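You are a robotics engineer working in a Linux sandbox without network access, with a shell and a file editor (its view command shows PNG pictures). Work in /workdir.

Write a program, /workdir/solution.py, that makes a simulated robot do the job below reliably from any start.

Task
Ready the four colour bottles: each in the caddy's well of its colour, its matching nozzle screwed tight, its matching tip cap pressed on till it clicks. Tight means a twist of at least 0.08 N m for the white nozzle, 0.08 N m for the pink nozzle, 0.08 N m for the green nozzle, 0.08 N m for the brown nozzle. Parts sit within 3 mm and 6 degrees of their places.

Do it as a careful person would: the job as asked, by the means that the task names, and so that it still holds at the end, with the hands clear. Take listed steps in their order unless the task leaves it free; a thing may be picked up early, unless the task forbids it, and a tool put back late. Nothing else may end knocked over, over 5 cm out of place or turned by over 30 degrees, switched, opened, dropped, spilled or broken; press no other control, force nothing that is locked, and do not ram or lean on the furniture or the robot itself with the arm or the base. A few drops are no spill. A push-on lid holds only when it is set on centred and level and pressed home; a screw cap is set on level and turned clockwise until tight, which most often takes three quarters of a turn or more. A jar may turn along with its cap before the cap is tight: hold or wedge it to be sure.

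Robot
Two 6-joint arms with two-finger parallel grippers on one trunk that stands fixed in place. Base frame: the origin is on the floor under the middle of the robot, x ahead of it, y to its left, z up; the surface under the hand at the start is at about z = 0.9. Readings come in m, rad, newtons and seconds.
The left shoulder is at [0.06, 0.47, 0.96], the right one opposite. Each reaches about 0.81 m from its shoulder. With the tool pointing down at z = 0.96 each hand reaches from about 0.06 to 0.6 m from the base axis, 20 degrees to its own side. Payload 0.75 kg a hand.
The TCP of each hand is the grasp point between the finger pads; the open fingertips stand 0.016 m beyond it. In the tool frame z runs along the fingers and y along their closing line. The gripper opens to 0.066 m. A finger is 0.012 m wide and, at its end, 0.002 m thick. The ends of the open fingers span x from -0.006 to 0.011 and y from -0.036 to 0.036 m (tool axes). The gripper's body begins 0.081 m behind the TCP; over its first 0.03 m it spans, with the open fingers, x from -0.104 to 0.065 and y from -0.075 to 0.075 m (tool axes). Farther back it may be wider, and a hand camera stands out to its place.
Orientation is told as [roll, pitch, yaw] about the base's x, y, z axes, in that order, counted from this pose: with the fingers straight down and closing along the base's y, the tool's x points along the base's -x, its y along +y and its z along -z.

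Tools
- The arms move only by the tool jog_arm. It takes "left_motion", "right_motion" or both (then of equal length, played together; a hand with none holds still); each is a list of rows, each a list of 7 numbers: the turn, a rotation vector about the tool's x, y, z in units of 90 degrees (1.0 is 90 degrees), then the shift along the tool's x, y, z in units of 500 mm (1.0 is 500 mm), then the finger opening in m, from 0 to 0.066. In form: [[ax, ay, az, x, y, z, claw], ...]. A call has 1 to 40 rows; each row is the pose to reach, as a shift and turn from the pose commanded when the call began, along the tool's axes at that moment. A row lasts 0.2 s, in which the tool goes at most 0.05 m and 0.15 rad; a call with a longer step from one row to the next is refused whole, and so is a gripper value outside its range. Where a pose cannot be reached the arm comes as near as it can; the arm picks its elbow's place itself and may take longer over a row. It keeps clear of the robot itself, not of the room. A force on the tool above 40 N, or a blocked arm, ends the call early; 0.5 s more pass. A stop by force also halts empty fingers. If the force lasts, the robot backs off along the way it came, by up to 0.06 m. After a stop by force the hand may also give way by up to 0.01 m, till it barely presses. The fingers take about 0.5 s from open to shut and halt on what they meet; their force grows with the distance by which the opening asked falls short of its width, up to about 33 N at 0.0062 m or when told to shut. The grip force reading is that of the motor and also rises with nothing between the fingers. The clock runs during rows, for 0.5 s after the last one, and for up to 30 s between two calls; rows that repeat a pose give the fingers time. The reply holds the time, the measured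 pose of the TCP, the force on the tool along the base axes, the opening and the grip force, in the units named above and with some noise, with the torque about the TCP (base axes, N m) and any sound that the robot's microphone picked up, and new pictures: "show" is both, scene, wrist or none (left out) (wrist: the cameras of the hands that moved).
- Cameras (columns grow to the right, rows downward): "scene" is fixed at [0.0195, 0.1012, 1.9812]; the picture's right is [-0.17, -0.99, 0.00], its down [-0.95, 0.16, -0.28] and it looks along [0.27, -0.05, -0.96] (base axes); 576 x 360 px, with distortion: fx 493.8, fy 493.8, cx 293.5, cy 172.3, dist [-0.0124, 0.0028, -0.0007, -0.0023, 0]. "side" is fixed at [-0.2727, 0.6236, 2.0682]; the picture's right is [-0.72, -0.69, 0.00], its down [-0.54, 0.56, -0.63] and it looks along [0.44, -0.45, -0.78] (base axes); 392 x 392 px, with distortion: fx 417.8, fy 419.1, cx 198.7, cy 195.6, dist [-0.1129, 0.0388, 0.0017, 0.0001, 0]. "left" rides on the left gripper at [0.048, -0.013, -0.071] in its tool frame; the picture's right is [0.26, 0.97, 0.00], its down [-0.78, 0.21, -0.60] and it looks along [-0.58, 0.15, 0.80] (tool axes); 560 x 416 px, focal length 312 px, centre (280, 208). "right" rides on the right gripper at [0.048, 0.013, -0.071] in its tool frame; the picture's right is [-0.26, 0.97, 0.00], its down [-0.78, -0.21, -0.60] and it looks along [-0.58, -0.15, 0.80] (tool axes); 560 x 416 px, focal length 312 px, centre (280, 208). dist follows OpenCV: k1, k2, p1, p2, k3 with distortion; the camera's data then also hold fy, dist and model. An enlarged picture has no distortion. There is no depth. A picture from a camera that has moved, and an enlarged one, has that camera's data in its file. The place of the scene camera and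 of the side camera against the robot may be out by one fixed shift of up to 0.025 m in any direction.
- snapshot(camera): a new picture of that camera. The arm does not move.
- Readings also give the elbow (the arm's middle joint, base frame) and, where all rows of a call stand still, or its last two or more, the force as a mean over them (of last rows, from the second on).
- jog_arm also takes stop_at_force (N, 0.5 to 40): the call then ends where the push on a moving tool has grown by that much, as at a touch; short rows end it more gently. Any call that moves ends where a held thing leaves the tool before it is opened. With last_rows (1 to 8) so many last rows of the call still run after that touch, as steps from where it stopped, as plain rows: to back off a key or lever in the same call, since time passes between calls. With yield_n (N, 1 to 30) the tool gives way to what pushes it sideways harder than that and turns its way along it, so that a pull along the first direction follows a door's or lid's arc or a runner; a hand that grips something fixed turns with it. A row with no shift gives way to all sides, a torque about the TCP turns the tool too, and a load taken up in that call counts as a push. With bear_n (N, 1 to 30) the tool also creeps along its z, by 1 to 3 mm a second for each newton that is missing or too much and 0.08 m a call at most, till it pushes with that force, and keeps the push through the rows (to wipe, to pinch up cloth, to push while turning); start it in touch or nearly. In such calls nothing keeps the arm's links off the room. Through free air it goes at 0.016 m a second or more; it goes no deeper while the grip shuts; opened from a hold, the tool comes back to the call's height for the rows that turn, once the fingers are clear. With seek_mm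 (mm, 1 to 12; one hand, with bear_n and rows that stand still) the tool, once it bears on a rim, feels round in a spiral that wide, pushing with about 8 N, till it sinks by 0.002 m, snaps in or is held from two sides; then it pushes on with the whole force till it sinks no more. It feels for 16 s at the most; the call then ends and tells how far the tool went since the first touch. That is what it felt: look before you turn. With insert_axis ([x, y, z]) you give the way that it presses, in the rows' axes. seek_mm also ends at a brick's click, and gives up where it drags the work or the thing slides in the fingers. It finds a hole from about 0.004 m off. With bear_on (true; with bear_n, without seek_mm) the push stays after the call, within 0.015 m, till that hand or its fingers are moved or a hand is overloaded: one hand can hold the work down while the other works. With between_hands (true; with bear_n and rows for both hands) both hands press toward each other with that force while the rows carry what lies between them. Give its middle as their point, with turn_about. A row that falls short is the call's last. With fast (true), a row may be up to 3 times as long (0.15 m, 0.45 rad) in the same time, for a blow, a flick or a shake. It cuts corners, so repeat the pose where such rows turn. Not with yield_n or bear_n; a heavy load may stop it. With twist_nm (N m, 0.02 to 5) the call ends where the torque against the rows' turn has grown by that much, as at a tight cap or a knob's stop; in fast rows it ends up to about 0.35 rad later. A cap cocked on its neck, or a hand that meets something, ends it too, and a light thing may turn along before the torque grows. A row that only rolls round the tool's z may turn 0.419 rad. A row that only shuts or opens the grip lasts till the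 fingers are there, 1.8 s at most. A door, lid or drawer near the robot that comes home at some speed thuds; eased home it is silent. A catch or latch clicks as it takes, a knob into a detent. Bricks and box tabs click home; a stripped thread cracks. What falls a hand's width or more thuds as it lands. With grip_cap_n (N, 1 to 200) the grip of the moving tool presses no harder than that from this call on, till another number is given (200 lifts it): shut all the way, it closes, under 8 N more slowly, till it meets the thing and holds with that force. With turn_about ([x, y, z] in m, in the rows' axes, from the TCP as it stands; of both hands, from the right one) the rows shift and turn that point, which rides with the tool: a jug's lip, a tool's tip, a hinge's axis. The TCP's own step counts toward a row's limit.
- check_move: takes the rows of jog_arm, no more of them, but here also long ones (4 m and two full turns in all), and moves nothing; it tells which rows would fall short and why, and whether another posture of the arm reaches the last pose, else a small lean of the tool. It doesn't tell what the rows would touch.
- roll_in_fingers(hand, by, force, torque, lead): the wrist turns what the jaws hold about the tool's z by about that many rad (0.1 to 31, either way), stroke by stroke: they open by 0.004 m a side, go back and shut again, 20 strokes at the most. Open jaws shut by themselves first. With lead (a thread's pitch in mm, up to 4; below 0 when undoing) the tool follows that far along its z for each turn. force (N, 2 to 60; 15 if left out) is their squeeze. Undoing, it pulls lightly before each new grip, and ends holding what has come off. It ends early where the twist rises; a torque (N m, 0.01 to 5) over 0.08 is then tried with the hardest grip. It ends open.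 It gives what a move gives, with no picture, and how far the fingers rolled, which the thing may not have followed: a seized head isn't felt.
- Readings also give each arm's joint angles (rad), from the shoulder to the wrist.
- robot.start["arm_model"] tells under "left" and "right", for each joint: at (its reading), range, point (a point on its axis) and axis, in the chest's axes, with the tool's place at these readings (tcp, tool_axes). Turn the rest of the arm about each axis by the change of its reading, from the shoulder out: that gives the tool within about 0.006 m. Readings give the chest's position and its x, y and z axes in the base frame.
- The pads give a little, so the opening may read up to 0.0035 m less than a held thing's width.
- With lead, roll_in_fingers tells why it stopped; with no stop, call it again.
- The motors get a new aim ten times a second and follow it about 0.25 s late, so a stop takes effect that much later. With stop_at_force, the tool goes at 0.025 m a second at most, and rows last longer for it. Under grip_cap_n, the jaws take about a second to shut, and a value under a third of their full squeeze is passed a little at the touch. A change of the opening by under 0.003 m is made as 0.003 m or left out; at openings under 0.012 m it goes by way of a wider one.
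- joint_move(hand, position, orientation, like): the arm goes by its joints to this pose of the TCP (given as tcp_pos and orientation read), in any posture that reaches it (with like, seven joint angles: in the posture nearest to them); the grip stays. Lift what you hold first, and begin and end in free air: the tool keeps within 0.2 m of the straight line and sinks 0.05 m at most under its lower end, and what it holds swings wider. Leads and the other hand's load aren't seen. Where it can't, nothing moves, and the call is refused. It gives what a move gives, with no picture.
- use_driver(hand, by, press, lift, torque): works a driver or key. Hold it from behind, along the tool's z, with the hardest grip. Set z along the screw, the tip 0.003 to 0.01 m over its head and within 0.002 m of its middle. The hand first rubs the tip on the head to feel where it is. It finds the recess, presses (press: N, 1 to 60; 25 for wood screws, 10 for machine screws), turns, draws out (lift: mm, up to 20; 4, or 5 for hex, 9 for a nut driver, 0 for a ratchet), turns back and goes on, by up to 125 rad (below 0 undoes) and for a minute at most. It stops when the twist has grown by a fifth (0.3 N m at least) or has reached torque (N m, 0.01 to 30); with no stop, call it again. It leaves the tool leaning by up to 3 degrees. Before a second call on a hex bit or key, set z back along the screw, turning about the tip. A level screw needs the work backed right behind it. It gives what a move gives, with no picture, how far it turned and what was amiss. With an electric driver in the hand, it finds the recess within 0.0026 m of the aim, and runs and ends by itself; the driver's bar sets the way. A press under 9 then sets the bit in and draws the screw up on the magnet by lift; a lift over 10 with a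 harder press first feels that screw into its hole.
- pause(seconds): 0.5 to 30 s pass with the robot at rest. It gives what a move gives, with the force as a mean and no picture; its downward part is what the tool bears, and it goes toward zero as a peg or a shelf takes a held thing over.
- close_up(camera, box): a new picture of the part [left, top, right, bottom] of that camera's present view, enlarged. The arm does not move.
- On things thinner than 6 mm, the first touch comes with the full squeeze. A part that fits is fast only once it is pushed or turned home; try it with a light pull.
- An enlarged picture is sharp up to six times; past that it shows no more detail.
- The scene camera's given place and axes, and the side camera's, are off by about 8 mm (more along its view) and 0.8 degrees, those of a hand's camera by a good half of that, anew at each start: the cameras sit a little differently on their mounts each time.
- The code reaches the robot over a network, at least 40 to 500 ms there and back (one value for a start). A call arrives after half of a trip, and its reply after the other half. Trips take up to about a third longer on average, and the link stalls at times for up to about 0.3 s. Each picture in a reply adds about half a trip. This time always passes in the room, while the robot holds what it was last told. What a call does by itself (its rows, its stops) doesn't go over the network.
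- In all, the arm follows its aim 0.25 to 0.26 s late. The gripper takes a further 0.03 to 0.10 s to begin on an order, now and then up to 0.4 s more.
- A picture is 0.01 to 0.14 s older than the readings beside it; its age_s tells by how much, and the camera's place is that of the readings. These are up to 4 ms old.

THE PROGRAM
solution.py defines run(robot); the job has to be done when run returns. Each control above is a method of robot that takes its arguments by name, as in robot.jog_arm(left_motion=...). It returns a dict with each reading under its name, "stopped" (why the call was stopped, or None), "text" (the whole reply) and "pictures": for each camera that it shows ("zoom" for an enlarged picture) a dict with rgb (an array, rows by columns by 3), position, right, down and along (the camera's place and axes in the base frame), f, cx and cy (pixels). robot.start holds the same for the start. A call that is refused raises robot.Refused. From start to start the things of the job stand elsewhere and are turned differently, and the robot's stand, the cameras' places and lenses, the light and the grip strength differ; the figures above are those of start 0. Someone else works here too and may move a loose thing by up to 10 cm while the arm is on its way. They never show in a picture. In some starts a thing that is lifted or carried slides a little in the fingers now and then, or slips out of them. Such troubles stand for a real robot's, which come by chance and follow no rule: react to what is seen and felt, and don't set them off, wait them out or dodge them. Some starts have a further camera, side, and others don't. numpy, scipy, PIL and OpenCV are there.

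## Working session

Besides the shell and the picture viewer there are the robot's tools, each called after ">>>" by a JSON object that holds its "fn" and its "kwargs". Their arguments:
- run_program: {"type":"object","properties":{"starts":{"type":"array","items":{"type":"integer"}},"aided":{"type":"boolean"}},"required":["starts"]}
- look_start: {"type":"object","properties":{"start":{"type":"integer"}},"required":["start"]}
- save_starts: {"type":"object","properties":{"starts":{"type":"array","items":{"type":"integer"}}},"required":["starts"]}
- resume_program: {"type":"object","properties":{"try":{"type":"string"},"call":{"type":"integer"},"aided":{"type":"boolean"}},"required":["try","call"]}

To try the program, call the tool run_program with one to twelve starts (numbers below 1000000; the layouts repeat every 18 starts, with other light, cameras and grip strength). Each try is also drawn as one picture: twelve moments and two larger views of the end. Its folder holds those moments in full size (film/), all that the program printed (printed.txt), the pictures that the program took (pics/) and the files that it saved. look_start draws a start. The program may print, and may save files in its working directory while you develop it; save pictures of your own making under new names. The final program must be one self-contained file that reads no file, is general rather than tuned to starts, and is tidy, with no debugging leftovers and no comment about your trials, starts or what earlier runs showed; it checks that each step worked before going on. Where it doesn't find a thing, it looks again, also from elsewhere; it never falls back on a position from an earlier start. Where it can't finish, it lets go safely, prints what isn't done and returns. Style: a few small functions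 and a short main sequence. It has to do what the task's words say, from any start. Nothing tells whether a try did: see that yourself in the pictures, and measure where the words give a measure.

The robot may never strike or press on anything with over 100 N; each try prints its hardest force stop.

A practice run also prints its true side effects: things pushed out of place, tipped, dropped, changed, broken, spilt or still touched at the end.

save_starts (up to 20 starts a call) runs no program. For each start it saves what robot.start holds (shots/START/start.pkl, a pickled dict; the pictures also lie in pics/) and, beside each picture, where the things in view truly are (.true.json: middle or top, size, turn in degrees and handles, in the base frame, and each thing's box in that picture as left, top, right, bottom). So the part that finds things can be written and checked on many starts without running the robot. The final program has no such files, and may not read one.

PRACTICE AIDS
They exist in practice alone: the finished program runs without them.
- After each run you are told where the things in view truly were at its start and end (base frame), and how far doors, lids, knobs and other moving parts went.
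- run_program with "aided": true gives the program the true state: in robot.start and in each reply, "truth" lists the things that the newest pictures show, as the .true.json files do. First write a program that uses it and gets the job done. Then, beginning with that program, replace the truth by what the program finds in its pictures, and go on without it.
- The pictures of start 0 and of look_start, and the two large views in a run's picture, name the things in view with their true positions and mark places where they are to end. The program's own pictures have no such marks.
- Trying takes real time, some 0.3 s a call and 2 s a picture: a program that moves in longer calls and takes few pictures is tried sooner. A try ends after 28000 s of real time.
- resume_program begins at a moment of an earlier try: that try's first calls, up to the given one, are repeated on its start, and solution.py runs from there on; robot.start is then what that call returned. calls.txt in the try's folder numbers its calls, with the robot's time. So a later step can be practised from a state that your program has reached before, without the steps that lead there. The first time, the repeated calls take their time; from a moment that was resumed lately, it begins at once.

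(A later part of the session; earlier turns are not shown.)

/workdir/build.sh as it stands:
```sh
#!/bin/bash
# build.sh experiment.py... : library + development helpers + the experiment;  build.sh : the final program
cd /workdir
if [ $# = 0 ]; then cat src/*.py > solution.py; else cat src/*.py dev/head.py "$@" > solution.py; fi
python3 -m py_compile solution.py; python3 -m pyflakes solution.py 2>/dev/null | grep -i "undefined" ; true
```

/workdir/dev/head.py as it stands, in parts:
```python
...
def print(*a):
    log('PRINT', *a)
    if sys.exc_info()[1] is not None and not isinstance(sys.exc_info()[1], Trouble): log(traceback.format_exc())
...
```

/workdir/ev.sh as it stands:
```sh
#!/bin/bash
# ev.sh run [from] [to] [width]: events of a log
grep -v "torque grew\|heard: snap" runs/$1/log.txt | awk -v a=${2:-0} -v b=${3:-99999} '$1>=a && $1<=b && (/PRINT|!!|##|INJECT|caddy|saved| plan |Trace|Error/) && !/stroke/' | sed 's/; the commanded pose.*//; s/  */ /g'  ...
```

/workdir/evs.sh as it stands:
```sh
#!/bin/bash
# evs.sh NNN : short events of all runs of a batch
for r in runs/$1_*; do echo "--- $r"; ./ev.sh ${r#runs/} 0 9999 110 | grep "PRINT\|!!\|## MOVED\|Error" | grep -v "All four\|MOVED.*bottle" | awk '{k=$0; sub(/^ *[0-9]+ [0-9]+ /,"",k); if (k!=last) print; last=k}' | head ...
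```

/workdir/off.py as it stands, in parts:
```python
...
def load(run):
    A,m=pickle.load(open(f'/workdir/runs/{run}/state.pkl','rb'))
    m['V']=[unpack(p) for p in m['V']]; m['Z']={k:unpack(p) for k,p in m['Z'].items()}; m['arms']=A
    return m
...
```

>>> {"fn": "run_program", "kwargs": {"starts": [124,125,126,127,128,129,130,131,132,133,134,135], "aided": true}}

```text
start 124: the program ran to its end; ended at 1450 s after 694 calls; force stops 0; side effects: none; picture: runs/059_start124/film.png
truly, at the start (base frame, m): colour caddy middle [0.375, 0.003, 0.921], turned -104.0 degrees; white squeeze bottle middle [0.399, 0.243, 0.967], turned -98.0 degrees; pink squeeze bottle middle [0.309, 0.24, 0.967], turned -90.0 degrees; green squeeze bottle middle [0.305, 0.33, 0.967], turned -82.0 degrees; brown squeeze bottle middle [0.395, 0.333, 0.967], turned -74.0 degrees; white nozzle middle [0.401, -0.309, 0.93], turned -89.0 degrees; pink nozzle middle [0.246, -0.269, 0.915], turned -22.0 degrees; green nozzle middle [0.363, -0.497, 0.915], turned -142.0 degrees; brown nozzle middle [0.393, -0.259, 0.93], turned -89.0 degrees; white tip cap middle [0.321, -0.26, 0.917], turned -89.0 degrees; pink tip cap middle [0.532, -0.314, 0.906], turned 105.0 degrees; green tip cap middle [0.248, -0.19, 0.907], turned 56.0 degrees; brown tip cap middle [0.321, -0.31, 0.917], turned -89.0 degrees; nozzle board middle [0.361, -0.284, 0.907], turned -89.0 degrees; digital scale tare button middle [0.544, 0.48, 0.919], slid to -0.0 (shut 0.0, open 0.002); bottle board middle [0.352, 0.286, 0.904], turned -88.0 degrees
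truly, at the end (base frame, m): colour caddy middle [0.373, 0.003, 0.921], turned -103.0 degrees; white squeeze bottle middle [0.404, 0.1, 0.971], turned -126.0 degrees; pink squeeze bottle middle [0.388, 0.035, 0.971], turned -117.0 degrees; green squeeze bottle middle [0.372, -0.032, 0.971], turned -176.0 degrees; brown squeeze bottle middle [0.357, -0.098, 0.971], turned -39.0 degrees; white nozzle middle [0.404, 0.1, 1.041], turned 88.0 degrees; pink nozzle middle [0.388, 0.035, 1.041], turned -14.0 degrees; green nozzle middle [0.372, -0.032, 1.041], turned -164.0 degrees; brown nozzle middle [0.357, -0.098, 1.041], turned 76.0 degrees; white tip cap middle [0.404, 0.1, 1.062], turned -148.0 degrees; pink tip cap middle [0.388, 0.035, 1.062], turned -164.0 degrees; green tip cap middle [0.372, -0.032, 1.062], turned 65.0 degrees; brown tip cap middle [0.357, -0.098, 1.062], turned -75.0 degrees; nozzle cap middle [0.554, -0.532, 1.061], turned -70.0 degrees; nozzle board middle [0.36, -0.285, 0.907], turned -89.0 degrees; bottle board middle [0.352, 0.286, 0.904], turned -88.0 degrees
truly, parts that move: digital scale tare button slides from 0 (shut) to 2 (open) mm: -0 at the start, -0 to -0 on the way, -0 at the end
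undone: []

start 125: the program ran to its end; ended at 1502 s after 712 calls; force stops 0; side effects: none; picture: runs/059_start125/film.png
truly, at the start (base frame, m): colour caddy middle [0.395, 0.032, 0.921], turned -91.0 degrees; white squeeze bottle middle [0.4, 0.29, 0.967], turned -100.0 degrees; pink squeeze bottle middle [0.31, 0.29, 0.967], turned -92.0 degrees; green squeeze bottle middle [0.31, 0.38, 0.967], turned -84.0 degrees; brown squeeze bottle middle [0.4, 0.38, 0.967], turned -76.0 degrees; white nozzle middle [0.395, -0.26, 0.93], turned -90.0 degrees; pink nozzle middle [0.273, -0.228, 0.923], turned 170.0 degrees; green nozzle middle [0.297, 0.003, 0.915], turned -21.0 degrees; brown nozzle middle [0.387, -0.21, 0.93], turned -90.0 degrees; white tip cap middle [0.35, -0.254, 0.914], turned -25.0 degrees; pink tip cap middle [0.416, -0.384, 0.906], turned 23.0 degrees; green tip cap middle [0.262, -0.049, 0.906], turned -135.0 degrees; brown tip cap middle [0.315, -0.26, 0.917], turned -90.0 degrees; nozzle board middle [0.355, -0.235, 0.907], turned -90.0 degrees; colour bottle leaflet middle [0.573, 0.041, 1.033], turned -87.0 degrees; bottle board middle [0.355, 0.335, 0.904], turned -90.0 degrees
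truly, at the end (base frame, m): colour caddy middle [0.395, 0.031, 0.921], turned -91.0 degrees; white squeeze bottle middle [0.404, 0.133, 0.971], turned -104.0 degrees; pink squeeze bottle middle [0.403, 0.065, 0.971], turned -180.0 degrees; green squeeze bottle middle [0.402, -0.003, 0.971], turned -87.0 degrees; brown squeeze bottle middle [0.4, -0.071, 0.971], turned -42.0 degrees; white nozzle middle [0.404, 0.133, 1.041], turned 117.0 degrees; pink nozzle middle [0.403, 0.065, 1.041], turned -56.0 degrees; green nozzle middle [0.402, -0.003, 1.041], turned -36.0 degrees; brown nozzle middle [0.4, -0.071, 1.041], turned -150.0 degrees; white tip cap middle [0.404, 0.133, 1.062], turned -141.0 degrees; pink tip cap middle [0.403, 0.065, 1.062], turned -163.0 degrees; green tip cap middle [0.402, -0.003, 1.062], turned -179.0 degrees; brown tip cap middle [0.4, -0.071, 1.062], turned -75.0 degrees; nozzle cap middle [0.554, -0.482, 1.061], turned -70.0 degrees; bottle board middle [0.355, 0.335, 0.904], turned -90.0 degrees; titanium dioxide bottle middle [0.554, -0.482, 0.975], turned -70.0 degrees
truly, parts that move: digital scale tare button slides from 0 (shut) to 2 (open) mm: -0 at the start, -0 to -0 on the way, -0 at the end
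undone: []

start 126: the program ran to its end; ended at 1699 s after 709 calls; force stops 0; side effects: none; picture: runs/059_start126/film.png
truly, at the start (base frame, m): colour caddy middle [0.389, -0.008, 0.921], turned -96.0 degrees; white squeeze bottle middle [0.4, 0.24, 0.967], turned -100.0 degrees; pink squeeze bottle middle [0.31, 0.24, 0.967], turned -92.0 degrees; green squeeze bottle middle [0.33, 0.321, 0.967], turned -8.0 degrees; brown squeeze bottle middle [0.4, 0.33, 0.967], turned -76.0 degrees; white nozzle middle [0.395, -0.31, 0.93], turned -90.0 degrees; pink nozzle middle [0.247, -0.298, 0.911], turned -168.0 degrees; green nozzle middle [0.324, -0.461, 0.915], turned 114.0 degrees; brown nozzle middle [0.387, -0.26, 0.93], turned -90.0 degrees; white tip cap middle [0.343, -0.282, 0.914], turned -55.0 degrees; pink tip cap middle [0.265, -0.093, 0.906], turned 117.0 degrees; green tip cap middle [0.478, -0.271, 0.906], turned 73.0 degrees; brown tip cap middle [0.315, -0.31, 0.917], turned -90.0 degrees; nozzle board middle [0.355, -0.285, 0.907], turned -90.0 degrees; bottle board middle [0.355, 0.285, 0.904], turned -90.0 degrees; digital scale tare button middle [0.544, 0.48, 0.919], slid to -0.0 (shut 0.0, open 0.002)
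truly, at the end (base frame, m): colour caddy middle [0.388, -0.009, 0.921], turned -96.0 degrees; white squeeze bottle middle [0.405, 0.093, 0.971], turned -116.0 degrees; pink squeeze bottle middle [0.399, 0.025, 0.971], turned 102.0 degrees; green squeeze bottle middle [0.391, -0.043, 0.971], turned -9.0 degrees; brown squeeze bottle middle [0.385, -0.111, 0.971], turned -42.0 degrees; white nozzle middle [0.405, 0.093, 1.041], turned 65.0 degrees; pink nozzle middle [0.399, 0.025, 1.041], turned -84.0 degrees; green nozzle middle [0.391, -0.043, 1.041], turned -10.0 degrees; brown nozzle middle [0.385, -0.111, 1.041], turned 128.0 degrees; white tip cap middle [0.405, 0.093, 1.062], turned -173.0 degrees; pink tip cap middle [0.399, 0.025, 1.062], turned -179.0 degrees; green tip cap middle [0.391, -0.043, 1.062], turned 165.0 degrees; brown tip cap middle [0.385, -0.111, 1.062], turned -81.0 degrees; nozzle cap middle [0.554, -0.532, 1.061], turned -70.0 degrees; nozzle board middle [0.354, -0.286, 0.907], turned -90.0 degrees; bottle board middle [0.355, 0.285, 0.904], turned -90.0 degrees
truly, parts that move: digital scale tare button slides from 0 (shut) to 2 (open) mm: -0 at the start, -0 to -0 on the way, -0 at the end
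undone: []

start 127: the program ran to its end; ended at 1718 s after 740 calls; force stops 0; side effects: none; picture: runs/059_start127/film.png
truly, at the start (base frame, m): colour caddy middle [0.39, 0.0, 0.921], turned -90.0 degrees; white squeeze bottle middle [0.398, 0.238, 0.967], turned -103.0 degrees; pink squeeze bottle middle [0.308, 0.243, 0.967], turned -95.0 degrees; green squeeze bottle middle [0.309, 0.309, 0.967], turned -20.0 degrees; brown squeeze bottle middle [0.389, 0.331, 0.967], turned -70.0 degrees; white nozzle middle [0.398, -0.322, 0.93], turned -82.0 degrees; pink nozzle middle [0.382, -0.192, 0.923], turned -56.0 degrees; green nozzle middle [0.284, 0.09, 0.915], turned 98.0 degrees; brown nozzle middle [0.384, -0.273, 0.93], turned -82.0 degrees; white tip cap middle [0.348, -0.278, 0.914], turned -75.0 degrees; pink tip cap middle [0.316, -0.021, 0.906], turned -9.0 degrees; green tip cap middle [0.293, -0.151, 0.906], turned 123.0 degrees; brown tip cap middle [0.288, -0.322, 0.915], turned 49.0 degrees; digital scale tare button middle [0.544, 0.48, 0.919], slid to -0.0 (shut 0.0, open 0.002); nozzle board middle [0.355, -0.302, 0.907], turned -82.0 degrees; bottle board middle [0.355, 0.286, 0.904], turned -93.0 degrees
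truly, at the end (base frame, m): colour caddy middle [0.389, -0.001, 0.921], turned -90.0 degrees; white squeeze bottle middle [0.397, 0.102, 0.971], turned -49.0 degrees; pink squeeze bottle middle [0.396, 0.034, 0.971], turned -92.0 degrees; green squeeze bottle middle [0.396, -0.034, 0.971], turned 8.0 degrees; brown squeeze bottle middle [0.396, -0.103, 0.971], turned 32.0 degrees; white nozzle middle [0.397, 0.102, 1.041], turned -87.0 degrees; pink nozzle middle [0.396, 0.034, 1.041], turned 7.0 degrees; green nozzle middle [0.396, -0.034, 1.041], turned -30.0 degrees; brown nozzle middle [0.396, -0.103, 1.041], turned -111.0 degrees; white tip cap middle [0.397, 0.102, 1.062], turned -172.0 degrees; pink tip cap middle [0.396, 0.034, 1.062], turned -164.0 degrees; green tip cap middle [0.396, -0.034, 1.062], turned 166.0 degrees; brown tip cap middle [0.396, -0.103, 1.062], turned 134.0 degrees; nozzle cap middle [0.554, -0.532, 1.061], turned -70.0 degrees; nozzle board middle [0.355, -0.302, 0.907], turned -82.0 degrees; bottle board middle [0.355, 0.286, 0.904], turned -93.0 degrees
truly, parts that move: digital scale tare button slides from 0 (shut) to 2 (open) mm: -0 at the start, -0 to -0 on the way, -0 at the end
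undone: []

start 128: the program ran to its end; ended at 1666 s after 667 calls; force stops 0; side effects: none; picture: runs/059_start128/film.png
truly, at the start (base frame, m): colour caddy middle [0.361, 0.069, 0.921], turned 87.0 degrees; white squeeze bottle middle [0.4, 0.29, 0.967], turned -100.0 degrees; pink squeeze bottle middle [0.31, 0.29, 0.967], turned -92.0 degrees; green squeeze bottle middle [0.31, 0.38, 0.967], turned -84.0 degrees; brown squeeze bottle middle [0.4, 0.38, 0.967], turned -76.0 degrees; white nozzle middle [0.395, -0.26, 0.93], turned -90.0 degrees; pink nozzle middle [0.506, -0.206, 0.915], turned 105.0 degrees; green nozzle middle [0.261, 0.009, 0.915], turned -166.0 degrees; brown nozzle middle [0.387, -0.21, 0.93], turned -90.0 degrees; white tip cap middle [0.36, -0.27, 0.914], turned -124.0 degrees; pink tip cap middle [0.257, -0.383, 0.906], turned -121.0 degrees; green tip cap middle [0.471, -0.31, 0.906], turned 132.0 degrees; brown tip cap middle [0.316, -0.242, 0.914], turned -138.0 degrees; nozzle board middle [0.355, -0.235, 0.907], turned -90.0 degrees; colour bottle leaflet middle [0.578, 0.055, 1.033], turned -93.0 degrees; bottle board middle [0.355, 0.335, 0.904], turned -90.0 degrees
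truly, at the end (base frame, m): colour caddy middle [0.361, 0.069, 0.921], turned 87.0 degrees; white squeeze bottle middle [0.349, -0.033, 0.971], turned 58.0 degrees; pink squeeze bottle middle [0.352, 0.035, 0.971], turned -128.0 degrees; green squeeze bottle middle [0.356, 0.104, 0.971], turned 36.0 degrees; brown squeeze bottle middle [0.359, 0.172, 0.971], turned 139.0 degrees; white nozzle middle [0.349, -0.033, 1.041], turned -65.0 degrees; pink nozzle middle [0.352, 0.035, 1.041], turned 25.0 degrees; green nozzle middle [0.356, 0.104, 1.041], turned -49.0 degrees; brown nozzle middle [0.359, 0.172, 1.041], turned 44.0 degrees; white tip cap middle [0.349, -0.033, 1.062], turned -88.0 degrees; pink tip cap middle [0.352, 0.035, 1.062], turned -148.0 degrees; green tip cap middle [0.356, 0.104, 1.062], turned -160.0 degrees; brown tip cap middle [0.359, 0.172, 1.062], turned -160.0 degrees; nozzle cap middle [0.554, -0.482, 1.061], turned -70.0 degrees; bottle board middle [0.355, 0.335, 0.904], turned -90.0 degrees; titanium dioxide bottle middle [0.554, -0.482, 0.975], turned -70.0 degrees
truly, parts that move: digital scale tare button slides from 0 (shut) to 2 (open) mm: -0 at the start, -0 to -0 on the way, -0 at the end
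undone: []

start 129: the program ran to its end; ended at 1472 s after 729 calls; force stops 0; side effects: none; picture: runs/059_start129/film.png
truly, at the start (base frame, m): colour caddy middle [0.408, -0.085, 0.921], turned -93.0 degrees; white squeeze bottle middle [0.4, 0.14, 0.967], turned -100.0 degrees; pink squeeze bottle middle [0.31, 0.14, 0.967], turned -92.0 degrees; green squeeze bottle middle [0.31, 0.23, 0.967], turned -84.0 degrees; brown squeeze bottle middle [0.4, 0.23, 0.967], turned -76.0 degrees; white nozzle middle [0.384, -0.42, 0.93], turned -89.0 degrees; pink nozzle middle [0.487, -0.391, 0.915], turned -178.0 degrees; green nozzle middle [0.286, -0.179, 0.915], turned -122.0 degrees; brown nozzle middle [0.376, -0.37, 0.93], turned -89.0 degrees; white tip cap middle [0.336, -0.366, 0.914], turned 92.0 degrees; pink tip cap middle [0.298, -0.106, 0.906], turned 144.0 degrees; green tip cap middle [0.42, -0.616, 0.906], turned -5.0 degrees; brown tip cap middle [0.331, -0.429, 0.914], turned 33.0 degrees; nozzle board middle [0.344, -0.395, 0.907], turned -89.0 degrees; digital scale tare button middle [0.544, 0.38, 0.919], slid to -0.0 (shut 0.0, open 0.002); digital scale middle [0.63, 0.435, 0.909], turned -90.0 degrees
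truly, at the end (base frame, m): colour caddy middle [0.408, -0.086, 0.921], turned -93.0 degrees; white squeeze bottle middle [0.421, 0.016, 0.971], turned -94.0 degrees; pink squeeze bottle middle [0.416, -0.052, 0.971], turned -60.0 degrees; green squeeze bottle middle [0.413, -0.119, 0.971], turned -65.0 degrees; brown squeeze bottle middle [0.409, -0.187, 0.971], turned -36.0 degrees; white nozzle middle [0.421, 0.016, 1.041], turned -126.0 degrees; pink nozzle middle [0.416, -0.052, 1.041], turned 4.0 degrees; green nozzle middle [0.413, -0.119, 1.041], turned -23.0 degrees; brown nozzle middle [0.409, -0.187, 1.041], turned 135.0 degrees; white tip cap middle [0.421, 0.016, 1.062], turned -168.0 degrees; pink tip cap middle [0.416, -0.052, 1.062], turned 166.0 degrees; green tip cap middle [0.413, -0.119, 1.062], turned 166.0 degrees; brown tip cap middle [0.409, -0.187, 1.062], turned 155.0 degrees; nozzle board middle [0.344, -0.395, 0.907], turned -89.0 degrees; nozzle cap middle [0.554, -0.632, 1.061], turned -70.0 degrees; titanium dioxide bottle middle [0.554, -0.632, 0.975], turned -70.0 degrees
truly, parts that move: digital scale tare button slides from 0 (shut) to 2 (open) mm: -0 at the start, -0 to -0 on the way, -0 at the end
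undone: []

start 130: the program ran to its end; ended at 1488 s after 703 calls; force stops 0; side effects: none; picture: runs/059_start130/film.png
truly, at the start (base frame, m): colour caddy middle [0.37, 0.117, 0.921], turned -100.0 degrees; white squeeze bottle middle [0.4, 0.34, 0.967], turned -100.0 degrees; pink squeeze bottle middle [0.31, 0.34, 0.967], turned -92.0 degrees; green squeeze bottle middle [0.31, 0.43, 0.967], turned -84.0 degrees; brown squeeze bottle middle [0.4, 0.43, 0.967], turned -76.0 degrees; white nozzle middle [0.395, -0.21, 0.93], turned -90.0 degrees; pink nozzle middle [0.244, -0.28, 0.915], turned -175.0 degrees; green nozzle middle [0.42, -0.39, 0.915], turned 99.0 degrees; brown nozzle middle [0.387, -0.16, 0.93], turned -90.0 degrees; white tip cap middle [0.315, -0.16, 0.917], turned -90.0 degrees; pink tip cap middle [0.511, -0.197, 0.906], turned 56.0 degrees; green tip cap middle [0.375, -0.272, 0.914], turned 116.0 degrees; brown tip cap middle [0.311, -0.193, 0.914], turned 12.0 degrees; nozzle board middle [0.355, -0.185, 0.907], turned -90.0 degrees; colour bottle leaflet middle [0.571, 0.073, 1.033], turned -92.0 degrees; bottle board middle [0.355, 0.385, 0.904], turned -90.0 degrees
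truly, at the end (base frame, m): colour caddy middle [0.369, 0.117, 0.921], turned -100.0 degrees; white squeeze bottle middle [0.394, 0.216, 0.971], turned -169.0 degrees; pink squeeze bottle middle [0.382, 0.148, 0.971], turned 25.0 degrees; green squeeze bottle middle [0.37, 0.082, 0.971], turned -125.0 degrees; brown squeeze bottle middle [0.358, 0.015, 0.971], turned -146.0 degrees; white nozzle middle [0.394, 0.216, 1.041], turned 29.0 degrees; pink nozzle middle [0.382, 0.148, 1.041], turned -47.0 degrees; green nozzle middle [0.37, 0.082, 1.041], turned 85.0 degrees; brown nozzle middle [0.358, 0.015, 1.041], turned 163.0 degrees; white tip cap middle [0.394, 0.216, 1.062], turned -77.0 degrees; pink tip cap middle [0.382, 0.148, 1.062], turned -152.0 degrees; brown tip cap middle [0.358, 0.015, 1.062], turned -69.0 degrees; bottle board middle [0.355, 0.385, 0.904], turned -90.0 degrees; nozzle cap middle [0.554, -0.432, 1.061], turned -70.0 degrees; titanium dioxide bottle middle [0.554, -0.432, 0.975], turned -70.0 degrees; digital scale tare button middle [0.544, 0.58, 0.919], slid to -0.0 (shut 0.0, open 0.002)
truly, parts that move: digital scale tare button slides from 0 (shut) to 2 (open) mm: -0 at the start, -0 to -0 on the way, -0 at the end
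undone: []

start 131: the program ran to its end; ended at 1726 s after 678 calls; force stops 0; side effects: none; picture: runs/059_start131/film.png
truly, at the start (base frame, m): colour caddy middle [0.433, -0.052, 0.921], turned -82.0 degrees; white squeeze bottle middle [0.43, 0.197, 0.967], turned 90.0 degrees; pink squeeze bottle middle [0.36, 0.19, 0.967], turned -92.0 degrees; green squeeze bottle middle [0.363, 0.261, 0.967], turned 31.0 degrees; brown squeeze bottle middle [0.45, 0.28, 0.967], turned -76.0 degrees; white nozzle middle [0.445, -0.36, 0.93], turned -90.0 degrees; pink nozzle middle [0.548, -0.319, 0.915], turned 167.0 degrees; green nozzle middle [0.543, -0.443, 0.915], turned -61.0 degrees; brown nozzle middle [0.437, -0.31, 0.93], turned -90.0 degrees; white tip cap middle [0.358, -0.351, 0.914], turned -176.0 degrees; pink tip cap middle [0.313, 0.011, 0.906], turned 110.0 degrees; green tip cap middle [0.43, -0.525, 0.906], turned 26.0 degrees; brown tip cap middle [0.395, -0.327, 0.914], turned 18.0 degrees; nozzle board middle [0.405, -0.335, 0.907], turned -90.0 degrees; bottle board middle [0.405, 0.235, 0.904], turned -90.0 degrees; digital scale tare button middle [0.594, 0.43, 0.919], slid to -0.0 (shut 0.0, open 0.002)
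truly, at the end (base frame, m): colour caddy middle [0.433, -0.052, 0.921], turned -82.0 degrees; white squeeze bottle middle [0.426, 0.05, 0.971], turned -82.0 degrees; pink squeeze bottle middle [0.435, -0.018, 0.971], turned 173.0 degrees; green squeeze bottle middle [0.444, -0.085, 0.971], turned 92.0 degrees; brown squeeze bottle middle [0.454, -0.152, 0.971], turned -94.0 degrees; white nozzle middle [0.426, 0.05, 1.041], turned 21.0 degrees; pink nozzle middle [0.435, -0.018, 1.041], turned 20.0 degrees; green nozzle middle [0.444, -0.085, 1.041], turned -16.0 degrees; brown nozzle middle [0.454, -0.152, 1.041], turned 126.0 degrees; white tip cap middle [0.426, 0.05, 1.062], turned -158.0 degrees; pink tip cap middle [0.435, -0.018, 1.062], turned 180.0 degrees; green tip cap middle [0.444, -0.085, 1.062], turned 165.0 degrees; brown tip cap middle [0.454, -0.152, 1.062], turned 167.0 degrees; nozzle board middle [0.407, -0.335, 0.907], turned -90.0 degrees; nozzle cap middle [0.604, -0.582, 1.061], turned -70.0 degrees; bottle board middle [0.405, 0.235, 0.904], turned -90.0 degrees
truly, parts that move: digital scale tare button slides from 0 (shut) to 2 (open) mm: -0 at the start, -0 to -0 on the way, -0 at the end
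undone: []

start 132: the program ran to its end; ended at 1745 s after 773 calls; force stops 0; side effects: none; picture: runs/059_start132/film.png
truly, at the start (base frame, m): colour caddy middle [0.47, -0.023, 0.921], turned -92.0 degrees; white squeeze bottle middle [0.5, 0.19, 0.967], turned -100.0 degrees; pink squeeze bottle middle [0.41, 0.19, 0.967], turned -92.0 degrees; green squeeze bottle middle [0.41, 0.28, 0.967], turned -84.0 degrees; brown squeeze bottle middle [0.5, 0.28, 0.967], turned -76.0 degrees; white nozzle middle [0.495, -0.36, 0.93], turned -90.0 degrees; pink nozzle middle [0.388, -0.246, 0.923], turned -17.0 degrees; green nozzle middle [0.53, -0.231, 0.923], turned 56.0 degrees; brown nozzle middle [0.487, -0.31, 0.93], turned -90.0 degrees; white tip cap middle [0.451, -0.327, 0.914], turned 115.0 degrees; pink tip cap middle [0.371, -0.154, 0.906], turned 105.0 degrees; green tip cap middle [0.347, -0.351, 0.906], turned -34.0 degrees; brown tip cap middle [0.429, -0.366, 0.914], turned 102.0 degrees; nozzle board middle [0.455, -0.335, 0.907], turned -90.0 degrees; digital scale tare button middle [0.644, 0.43, 0.919], slid to -0.0 (shut 0.0, open 0.002); bottle board middle [0.455, 0.235, 0.904], turned -90.0 degrees
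truly, at the end (base frame, m): colour caddy middle [0.47, -0.024, 0.921], turned -92.0 degrees; white squeeze bottle middle [0.48, 0.079, 0.971], turned 36.0 degrees; pink squeeze bottle middle [0.477, 0.01, 0.971], turned -43.0 degrees; green squeeze bottle middle [0.476, -0.057, 0.971], turned -118.0 degrees; brown squeeze bottle middle [0.473, -0.125, 0.971], turned -52.0 degrees; white nozzle middle [0.48, 0.079, 1.041], turned -56.0 degrees; pink nozzle middle [0.477, 0.01, 1.041], turned 8.0 degrees; green nozzle middle [0.476, -0.057, 1.041], turned -61.0 degrees; brown nozzle middle [0.473, -0.125, 1.041], turned -138.0 degrees; white tip cap middle [0.48, 0.079, 1.062], turned -154.0 degrees; pink tip cap middle [0.477, 0.01, 1.062], turned -164.0 degrees; green tip cap middle [0.476, -0.057, 1.062], turned 164.0 degrees; brown tip cap middle [0.473, -0.125, 1.062], turned -90.0 degrees; nozzle board middle [0.455, -0.335, 0.907], turned -90.0 degrees; bottle board middle [0.455, 0.235, 0.904], turned -90.0 degrees; nozzle cap middle [0.654, -0.582, 1.061], turned -70.0 degrees
truly, parts that move: digital scale tare button slides from 0 (shut) to 2 (open) mm: -0 at the start, -0 to -0 on the way, -0 at the end
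undone: []

start 133: the program ran to its end; ended at 1559 s after 696 calls; force stops 0; side effects: none; picture: runs/059_start133/film.png
truly, at the start (base frame, m): colour caddy middle [0.343, -0.007, 0.921], turned 63.0 degrees; white squeeze bottle middle [0.4, 0.24, 0.967], turned -100.0 degrees; pink squeeze bottle middle [0.31, 0.24, 0.967], turned -92.0 degrees; green squeeze bottle middle [0.31, 0.33, 0.967], turned -84.0 degrees; brown squeeze bottle middle [0.4, 0.33, 0.967], turned -76.0 degrees; white nozzle middle [0.395, -0.31, 0.93], turned -90.0 degrees; pink nozzle middle [0.297, -0.446, 0.915], turned 92.0 degrees; green nozzle middle [0.395, -0.21, 0.93], turned -90.0 degrees; brown nozzle middle [0.387, -0.26, 0.93], turned -90.0 degrees; white tip cap middle [0.315, -0.26, 0.917], turned -90.0 degrees; pink tip cap middle [0.402, -0.35, 0.914], turned -96.0 degrees; green tip cap middle [0.551, -0.256, 0.906], turned -27.0 degrees; brown tip cap middle [0.346, -0.276, 0.914], turned 59.0 degrees; nozzle board middle [0.355, -0.285, 0.907], turned -90.0 degrees; digital scale tare button middle [0.544, 0.48, 0.919], slid to -0.0 (shut 0.0, open 0.002); bottle board middle [0.355, 0.285, 0.904], turned -90.0 degrees
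truly, at the end (base frame, m): colour caddy middle [0.343, -0.007, 0.921], turned 63.0 degrees; white squeeze bottle middle [0.29, -0.095, 0.971], turned -44.0 degrees; pink squeeze bottle middle [0.321, -0.034, 0.971], turned 112.0 degrees; green squeeze bottle middle [0.352, 0.027, 0.971], turned -118.0 degrees; brown squeeze bottle middle [0.383, 0.087, 0.971], turned 83.0 degrees; white nozzle middle [0.29, -0.095, 1.041], turned -92.0 degrees; pink nozzle middle [0.321, -0.034, 1.041], turned -36.0 degrees; green nozzle middle [0.352, 0.027, 1.041], turned 147.0 degrees; brown nozzle middle [0.383, 0.087, 1.041], turned -21.0 degrees; white tip cap middle [0.29, -0.095, 1.062], turned 122.0 degrees; pink tip cap middle [0.321, -0.034, 1.062], turned 156.0 degrees; green tip cap middle [0.352, 0.027, 1.062], turned -163.0 degrees; brown tip cap middle [0.383, 0.087, 1.062], turned -166.0 degrees; nozzle cap middle [0.554, -0.532, 1.061], turned -70.0 degrees; bottle board middle [0.355, 0.285, 0.904], turned -90.0 degrees; nozzle board middle [0.356, -0.284, 0.907], turned -90.0 degrees
truly, parts that move: digital scale tare button slides from 0 (shut) to 2 (open) mm: -0 at the start, -0 to -0 on the way, -0 at the end
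undone: []

start 134: the program ran to its end; ended at 1606 s after 759 calls; force stops 0; side effects: none; picture: runs/059_start134/film.png
truly, at the start (base frame, m): colour caddy middle [0.434, -0.048, 0.921], turned -101.0 degrees; white squeeze bottle middle [0.448, 0.207, 0.967], turned 46.0 degrees; pink squeeze bottle middle [0.36, 0.19, 0.967], turned -92.0 degrees; green squeeze bottle middle [0.36, 0.28, 0.967], turned -84.0 degrees; brown squeeze bottle middle [0.45, 0.28, 0.967], turned -76.0 degrees; white nozzle middle [0.445, -0.36, 0.93], turned -90.0 degrees; pink nozzle middle [0.292, -0.353, 0.911], turned -180.0 degrees; green nozzle middle [0.509, -0.444, 0.915], turned -114.0 degrees; brown nozzle middle [0.437, -0.31, 0.93], turned -90.0 degrees; white tip cap middle [0.398, -0.368, 0.914], turned -153.0 degrees; pink tip cap middle [0.297, -0.428, 0.906], turned -138.0 degrees; green tip cap middle [0.514, -0.55, 0.906], turned 72.0 degrees; brown tip cap middle [0.359, -0.378, 0.914], turned -136.0 degrees; nozzle board middle [0.405, -0.335, 0.907], turned -90.0 degrees; digital scale tare button middle [0.594, 0.43, 0.919], slid to -0.0 (shut 0.0, open 0.002); bottle board middle [0.405, 0.235, 0.904], turned -90.0 degrees
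truly, at the end (base frame, m): colour caddy middle [0.433, -0.048, 0.921], turned -101.0 degrees; white squeeze bottle middle [0.459, 0.051, 0.971], turned 39.0 degrees; pink squeeze bottle middle [0.446, -0.016, 0.971], turned -159.0 degrees; green squeeze bottle middle [0.433, -0.083, 0.971], turned -37.0 degrees; brown squeeze bottle middle [0.421, -0.15, 0.971], turned -57.0 degrees; white nozzle middle [0.459, 0.051, 1.041], turned 65.0 degrees; pink nozzle middle [0.446, -0.016, 1.041], turned -126.0 degrees; green nozzle middle [0.433, -0.083, 1.041], turned -14.0 degrees; brown nozzle middle [0.421, -0.15, 1.041], turned -133.0 degrees; white tip cap middle [0.459, 0.051, 1.062], turned 120.0 degrees; pink tip cap middle [0.446, -0.016, 1.062], turned -32.0 degrees; green tip cap middle [0.433, -0.083, 1.062], turned 144.0 degrees; brown tip cap middle [0.421, -0.15, 1.062], turned 155.0 degrees; nozzle board middle [0.405, -0.335, 0.907], turned -90.0 degrees; nozzle cap middle [0.604, -0.582, 1.061], turned -70.0 degrees; bottle board middle [0.405, 0.235, 0.904], turned -90.0 degrees
truly, parts that move: digital scale tare button slides from 0 (shut) to 2 (open) mm: -0 at the start, -0 to -0 on the way, -0 at the end
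undone: []

start 135: the program ran to its end; ended at 1683 s after 812 calls; force stops 0; side effects: none; picture: runs/059_start135/film.png
truly, at the start (base frame, m): colour caddy middle [0.371, -0.077, 0.921], turned -88.0 degrees; white squeeze bottle middle [0.4, 0.14, 0.967], turned -100.0 degrees; pink squeeze bottle middle [0.311, 0.156, 0.967], turned -54.0 degrees; green squeeze bottle middle [0.31, 0.23, 0.967], turned -84.0 degrees; brown squeeze bottle middle [0.4, 0.23, 0.967], turned -76.0 degrees; white nozzle middle [0.386, -0.406, 0.93], turned -92.0 degrees; pink nozzle middle [0.525, -0.375, 0.915], turned 102.0 degrees; green nozzle middle [0.476, -0.266, 0.911], turned 139.0 degrees; brown nozzle middle [0.38, -0.356, 0.93], turned -92.0 degrees; white tip cap middle [0.34, -0.393, 0.914], turned -31.0 degrees; pink tip cap middle [0.505, -0.452, 0.906], turned 140.0 degrees; green tip cap middle [0.454, -0.449, 0.906], turned -35.0 degrees; brown tip cap middle [0.326, -0.361, 0.914], turned 16.0 degrees; nozzle board middle [0.347, -0.379, 0.907], turned -92.0 degrees; digital scale tare button middle [0.544, 0.38, 0.919], slid to -0.0 (shut 0.0, open 0.002); bottle board middle [0.355, 0.185, 0.904], turned -90.0 degrees
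truly, at the end (base frame, m): colour caddy middle [0.371, -0.078, 0.921], turned -88.0 degrees; white squeeze bottle middle [0.374, 0.025, 0.971], turned -48.0 degrees; pink squeeze bottle middle [0.376, -0.043, 0.971], turned -76.0 degrees; green squeeze bottle middle [0.38, -0.112, 0.971], turned -123.0 degrees; brown squeeze bottle middle [0.382, -0.18, 0.971], turned -91.0 degrees; white nozzle middle [0.374, 0.025, 1.041], turned -110.0 degrees; pink nozzle middle [0.376, -0.043, 1.041], turned 39.0 degrees; green nozzle middle [0.38, -0.112, 1.041], turned 31.0 degrees; brown nozzle middle [0.382, -0.18, 1.041], turned -56.0 degrees; white tip cap middle [0.374, 0.025, 1.062], turned -141.0 degrees; pink tip cap middle [0.376, -0.043, 1.062], turned 161.0 degrees; green tip cap middle [0.38, -0.112, 1.062], turned -5.0 degrees; brown tip cap middle [0.382, -0.18, 1.062], turned -81.0 degrees; nozzle board middle [0.347, -0.379, 0.907], turned -92.0 degrees; nozzle cap middle [0.554, -0.632, 1.061], turned -70.0 degrees; digital scale tare button middle [0.544, 0.38, 0.919], slid to -0.0 (shut 0.0, open 0.002)
truly, parts that move: digital scale tare button slides from 0 (shut) to 2 (open) mm: -0 at the start, -0 to -0 on the way, -0 at the end
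undone: []
```

```bash
cd /workdir && ./evs.sh 059 6; grep -v "torque grew" runs/059_start130/log.txt | awk '/plan green tip cap/{f=1} f{print} /saved ready_cap green/{exit}' | cut -c1-170; ls runs/059_start130/film | tail -4
```

```text
--- runs/059_start124
 312 668 !! jog_arm stopped in row 10 (right hand): the held thing left the tool
 312 668 PRINT the right arm was stopped in row 10 (right hand): the held thing left the tool
 327 731 ## MOVED batter bowl [0.702, -0.443, 0.965] -> [0.708, -0.444, 0.965] tilt 0
--- runs/059_start125
 490 1046 PRINT the pink nozzle is not tight yet
--- runs/059_start126
 249 633 ## MOVED white nozzle [0.395, -0.31, 0.93] -> [0.369, -0.363, 0.93] tilt 0
 508 1237 PRINT the white nozzle is no longer where it was
--- runs/059_start127
--- runs/059_start128
--- runs/059_start129
--- runs/059_start130
--- runs/059_start131
--- runs/059_start132
--- runs/059_start133
 190 437 PRINT the pink bottle slipped out of the fingers
 191 437 !! jog_arm stopped in row 1 (left hand): the held thing left the tool
 191 437 PRINT the left arm was stopped in row 1 (left hand): the held thing left the tool
--- runs/059_start134
 496 1041 PRINT the pink nozzle is not tight yet
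 523 1093 ## MOVED white tip cap [0.398, -0.367, 0.914] -> [0.411, -0.317, 0.915] tilt 90
 524 1094 ## MOVED white tip cap [0.411, -0.317, 0.915] -> [0.422, -0.288, 0.915] tilt 90
 723 1531 PRINT the white tip cap is no longer where it was
--- runs/059_start135
 594 1281 PRINT the white nozzle is not tight yet
 590  1229  plan green tip cap right lean 90 roll 0 None
 593  1238  observe green tip cap share 1.00 moved [-0.3  1.   0.6] 0.1deg est-truth [ 8.8 -3.   0.1] z0.9150 tilt 90/90
 597  1245  closed in [-0.1  1.1 -0.6] right p [ 386.1 -274.5  926.3] F [1.1 0.9 1.2] M [-0.05  0.    0.07] w 22.1
 600  1248  hold green tip cap share 1.00 moved [ 0.5 -0.9  0.3] 0.4deg est-truth [ 8.6 -3.5  0.2] z0.9390 tilt 90/89
 604  1262  hold green tip cap share 1.02 moved [ 0.2 -0.1  0.6] 0.6deg est-truth [ 8.7 -2.8  0.7] z1.0920 tilt 1/1
 606  1264  observe green nozzle share 0.84 moved [-1.6 -0.2  0.3] 0.1deg est-truth [ 7.5 -2.4 -0.1] z1.0410 tilt 0/0
 610  1270  lowered 0.8 off [-0.4  0.6  1.9] right p [ 365.7   77.2 1064.9] F [1.  0.1 2.3] M [-0.03  0.04  0.04] w 12.2
 611  1271    push [-0. -0. -9.] off [ 0.2 -0.4 -0.3] [-0.3 -0.4 -0.1] right p [ 365.9   76.9 1064.6] F [ 1.5 -1.7 12.8] M [ 0.1  -0.12 -0.02] w 12.2
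 612  1272    push [ -0.  -0. -14.] off [ 1.3 -0.1 -0.5] [-0.4 -0.3  0.1] right p [ 367.    77.1 1064.5] F [ 2.5  2.1 15.4] M [ 0.07 -0.22 -0.1 ] w 12.2
 613  1274    !! jog_arm None heard: snap
 613  1274    push [ -0.  -0. -17.] off [ 1.8 -0.3 -8.5] [-0.9  0.4 -0.2] right p [ 367.5   76.9 1056.4] F [ 2.1  0.2 16.5] M [ 0.04 -0.15 -0.01] w 11.9
 614  1274  pressed True right p [ 367.4   76.6 1056.4] F [-0.5 -0.9  3.1] M [0.08 0.05 0.05] w 11.9
 617  1278  let go at 34
 617  1278  == saved ready_cap green tip cap True
08_883s.png
09_1035s.png
10_1313s.png
11_1488s.png
```

View /workdir/runs/059_start130/film.png

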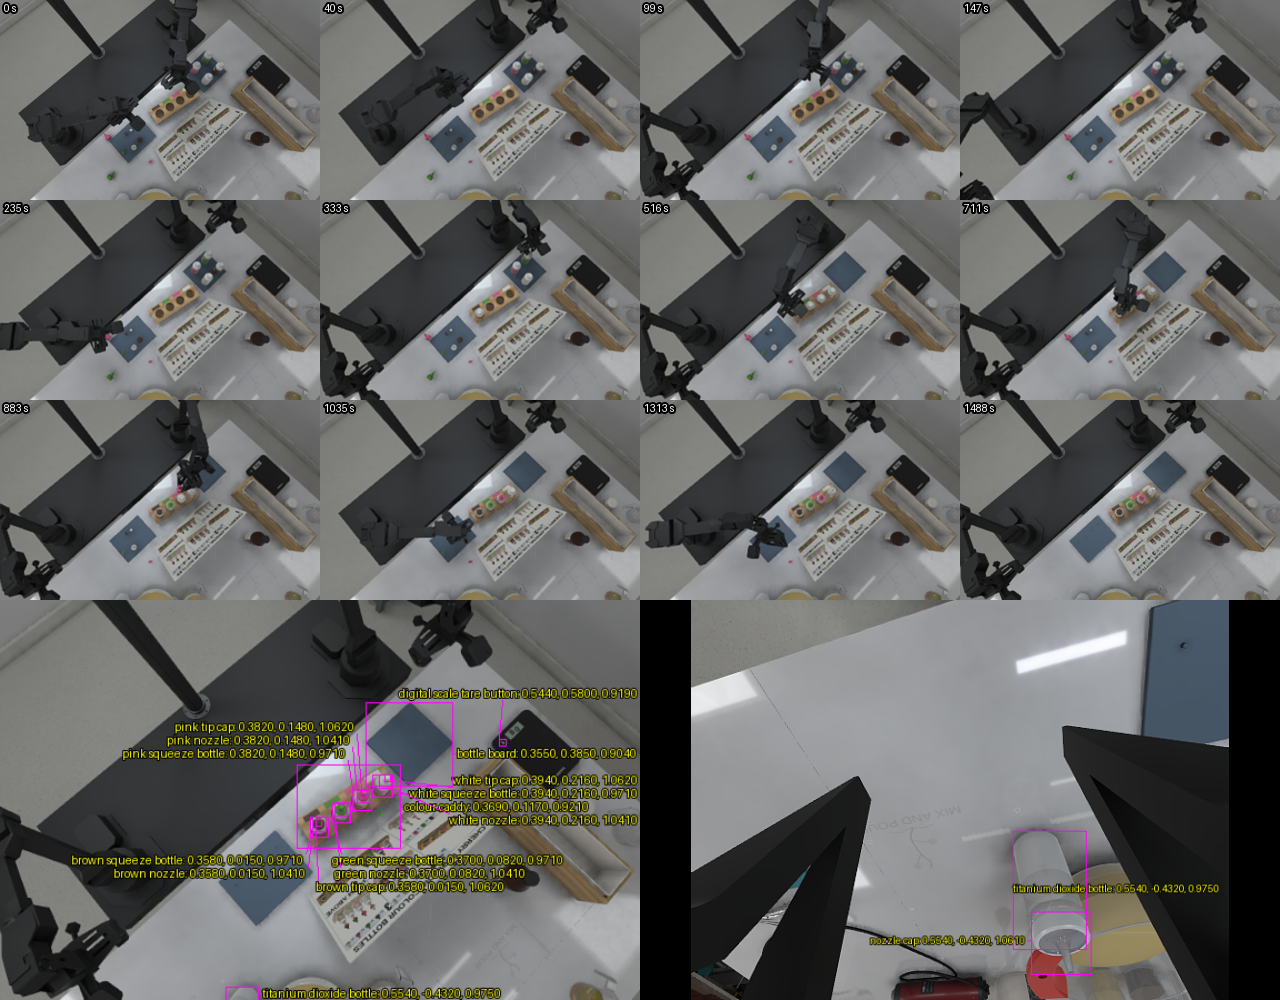

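```bash
cd /workdir && ls runs/059_start130/d06[3-9]*.jpg runs/059_start130/d07*.jpg | xargs -n1 basename | tr '\n' ' '; python3 - <<'E'
import glob,json,cv2,numpy as np
R='runs/059_start130/'
P=np.array([0.37,0.082,1.062]); best=[]
for f in sorted(glob.glob(R+'pics/*.json'))[-30:]:
    if 'true' in f: continue
    d=json.load(open(f)); q=P-np.array(d['position']); z=q@d['along']
    if z<=0: continue
    u,v=d['cx']+d['f']*(q@d['right'])/z,d['cy']+d['f']*(q@d['down'])/z
    if 10<u<550 and 10<v<400: best.append((f,round(u),round(v),round(d['f']/z)))
print(best)
E
grep -v "torque grew\|push" runs/059_start124/log.txt | awk '$1>=312 && $1<=332' | cut -c1-150
```

```text
d0633_hold_pink_tip_cap.jpg d0646_observe_pink_tip_cap.jpg d0654_hold_pink_tip_cap.jpg d0658_hold_pink_tip_cap.jpg d0661_observe_pink_nozzle.jpg d0678_observe_white_tip_cap.jpg d0687_hold_white_tip_cap.jpg d0691_hold_white_tip_cap.jpg d0693_observe_white_nozzle.jpg [('runs/059_start130/pics/664_zoom.json', 499, 238, 11361)]
 312   668  !! jog_arm stopped in row 10 (right hand): the held thing left the tool; the commanded pose is now the measured one stopped in row 10 (rig
 312   668  PRINT the right arm was stopped in row 10 (right hand): the held thing left the tool; the commanded pose is now the measured one
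 315   672  let go at 54
 318   678  inspect nozzle white share 0.02 moved [ 21.  -13.6   0. ] 0.0deg est-truth [-5.6 -0.   0.4] z0.9300 tilt 0/0
 322   688  inspect nozzle green share 0.92 moved [  5.2  -6.  -10.4] 114.3deg est-truth [-5.4  0.   0.1] z0.9110 tilt 114/114
 322   688  plan green nozzle right lean 120 roll 1 [-0.882  0.236 -0.407  0.38  -0.225  0.928]
 326   729  observe green nozzle share 0.85 moved [-0.  -0.6  0.6] 0.2deg est-truth [-5.4 -0.6  0.7] z0.9110 tilt 114/114
 327   731    ## MOVED batter bowl [0.702, -0.443, 0.965] -> [0.708, -0.444, 0.965] tilt 0
 332   740  closed in [-1.  -0.2 -0.5] right p [ 558.6 -420.3  926.4] F [-1.2 -0.2  2. ] M [ 0.01 -0.11  0.06] w 42.1ls: cannot access 'runs/059_start130/d07*.jpg': No such file or directory
```

```bash
cd /workdir && ./build.sh && python3 dev/lint.py solution.py; wc solution.py; ls src; cp solution.py old/solution_060.py
```

```text
unused globals []
 1680  9952 77938 solution.py
a_geometry.py
b_views.py
b_views2.py
c_arm.py
e_maps.py
f_scene.py
g_calib.py
h_job.py
z_main.py
```

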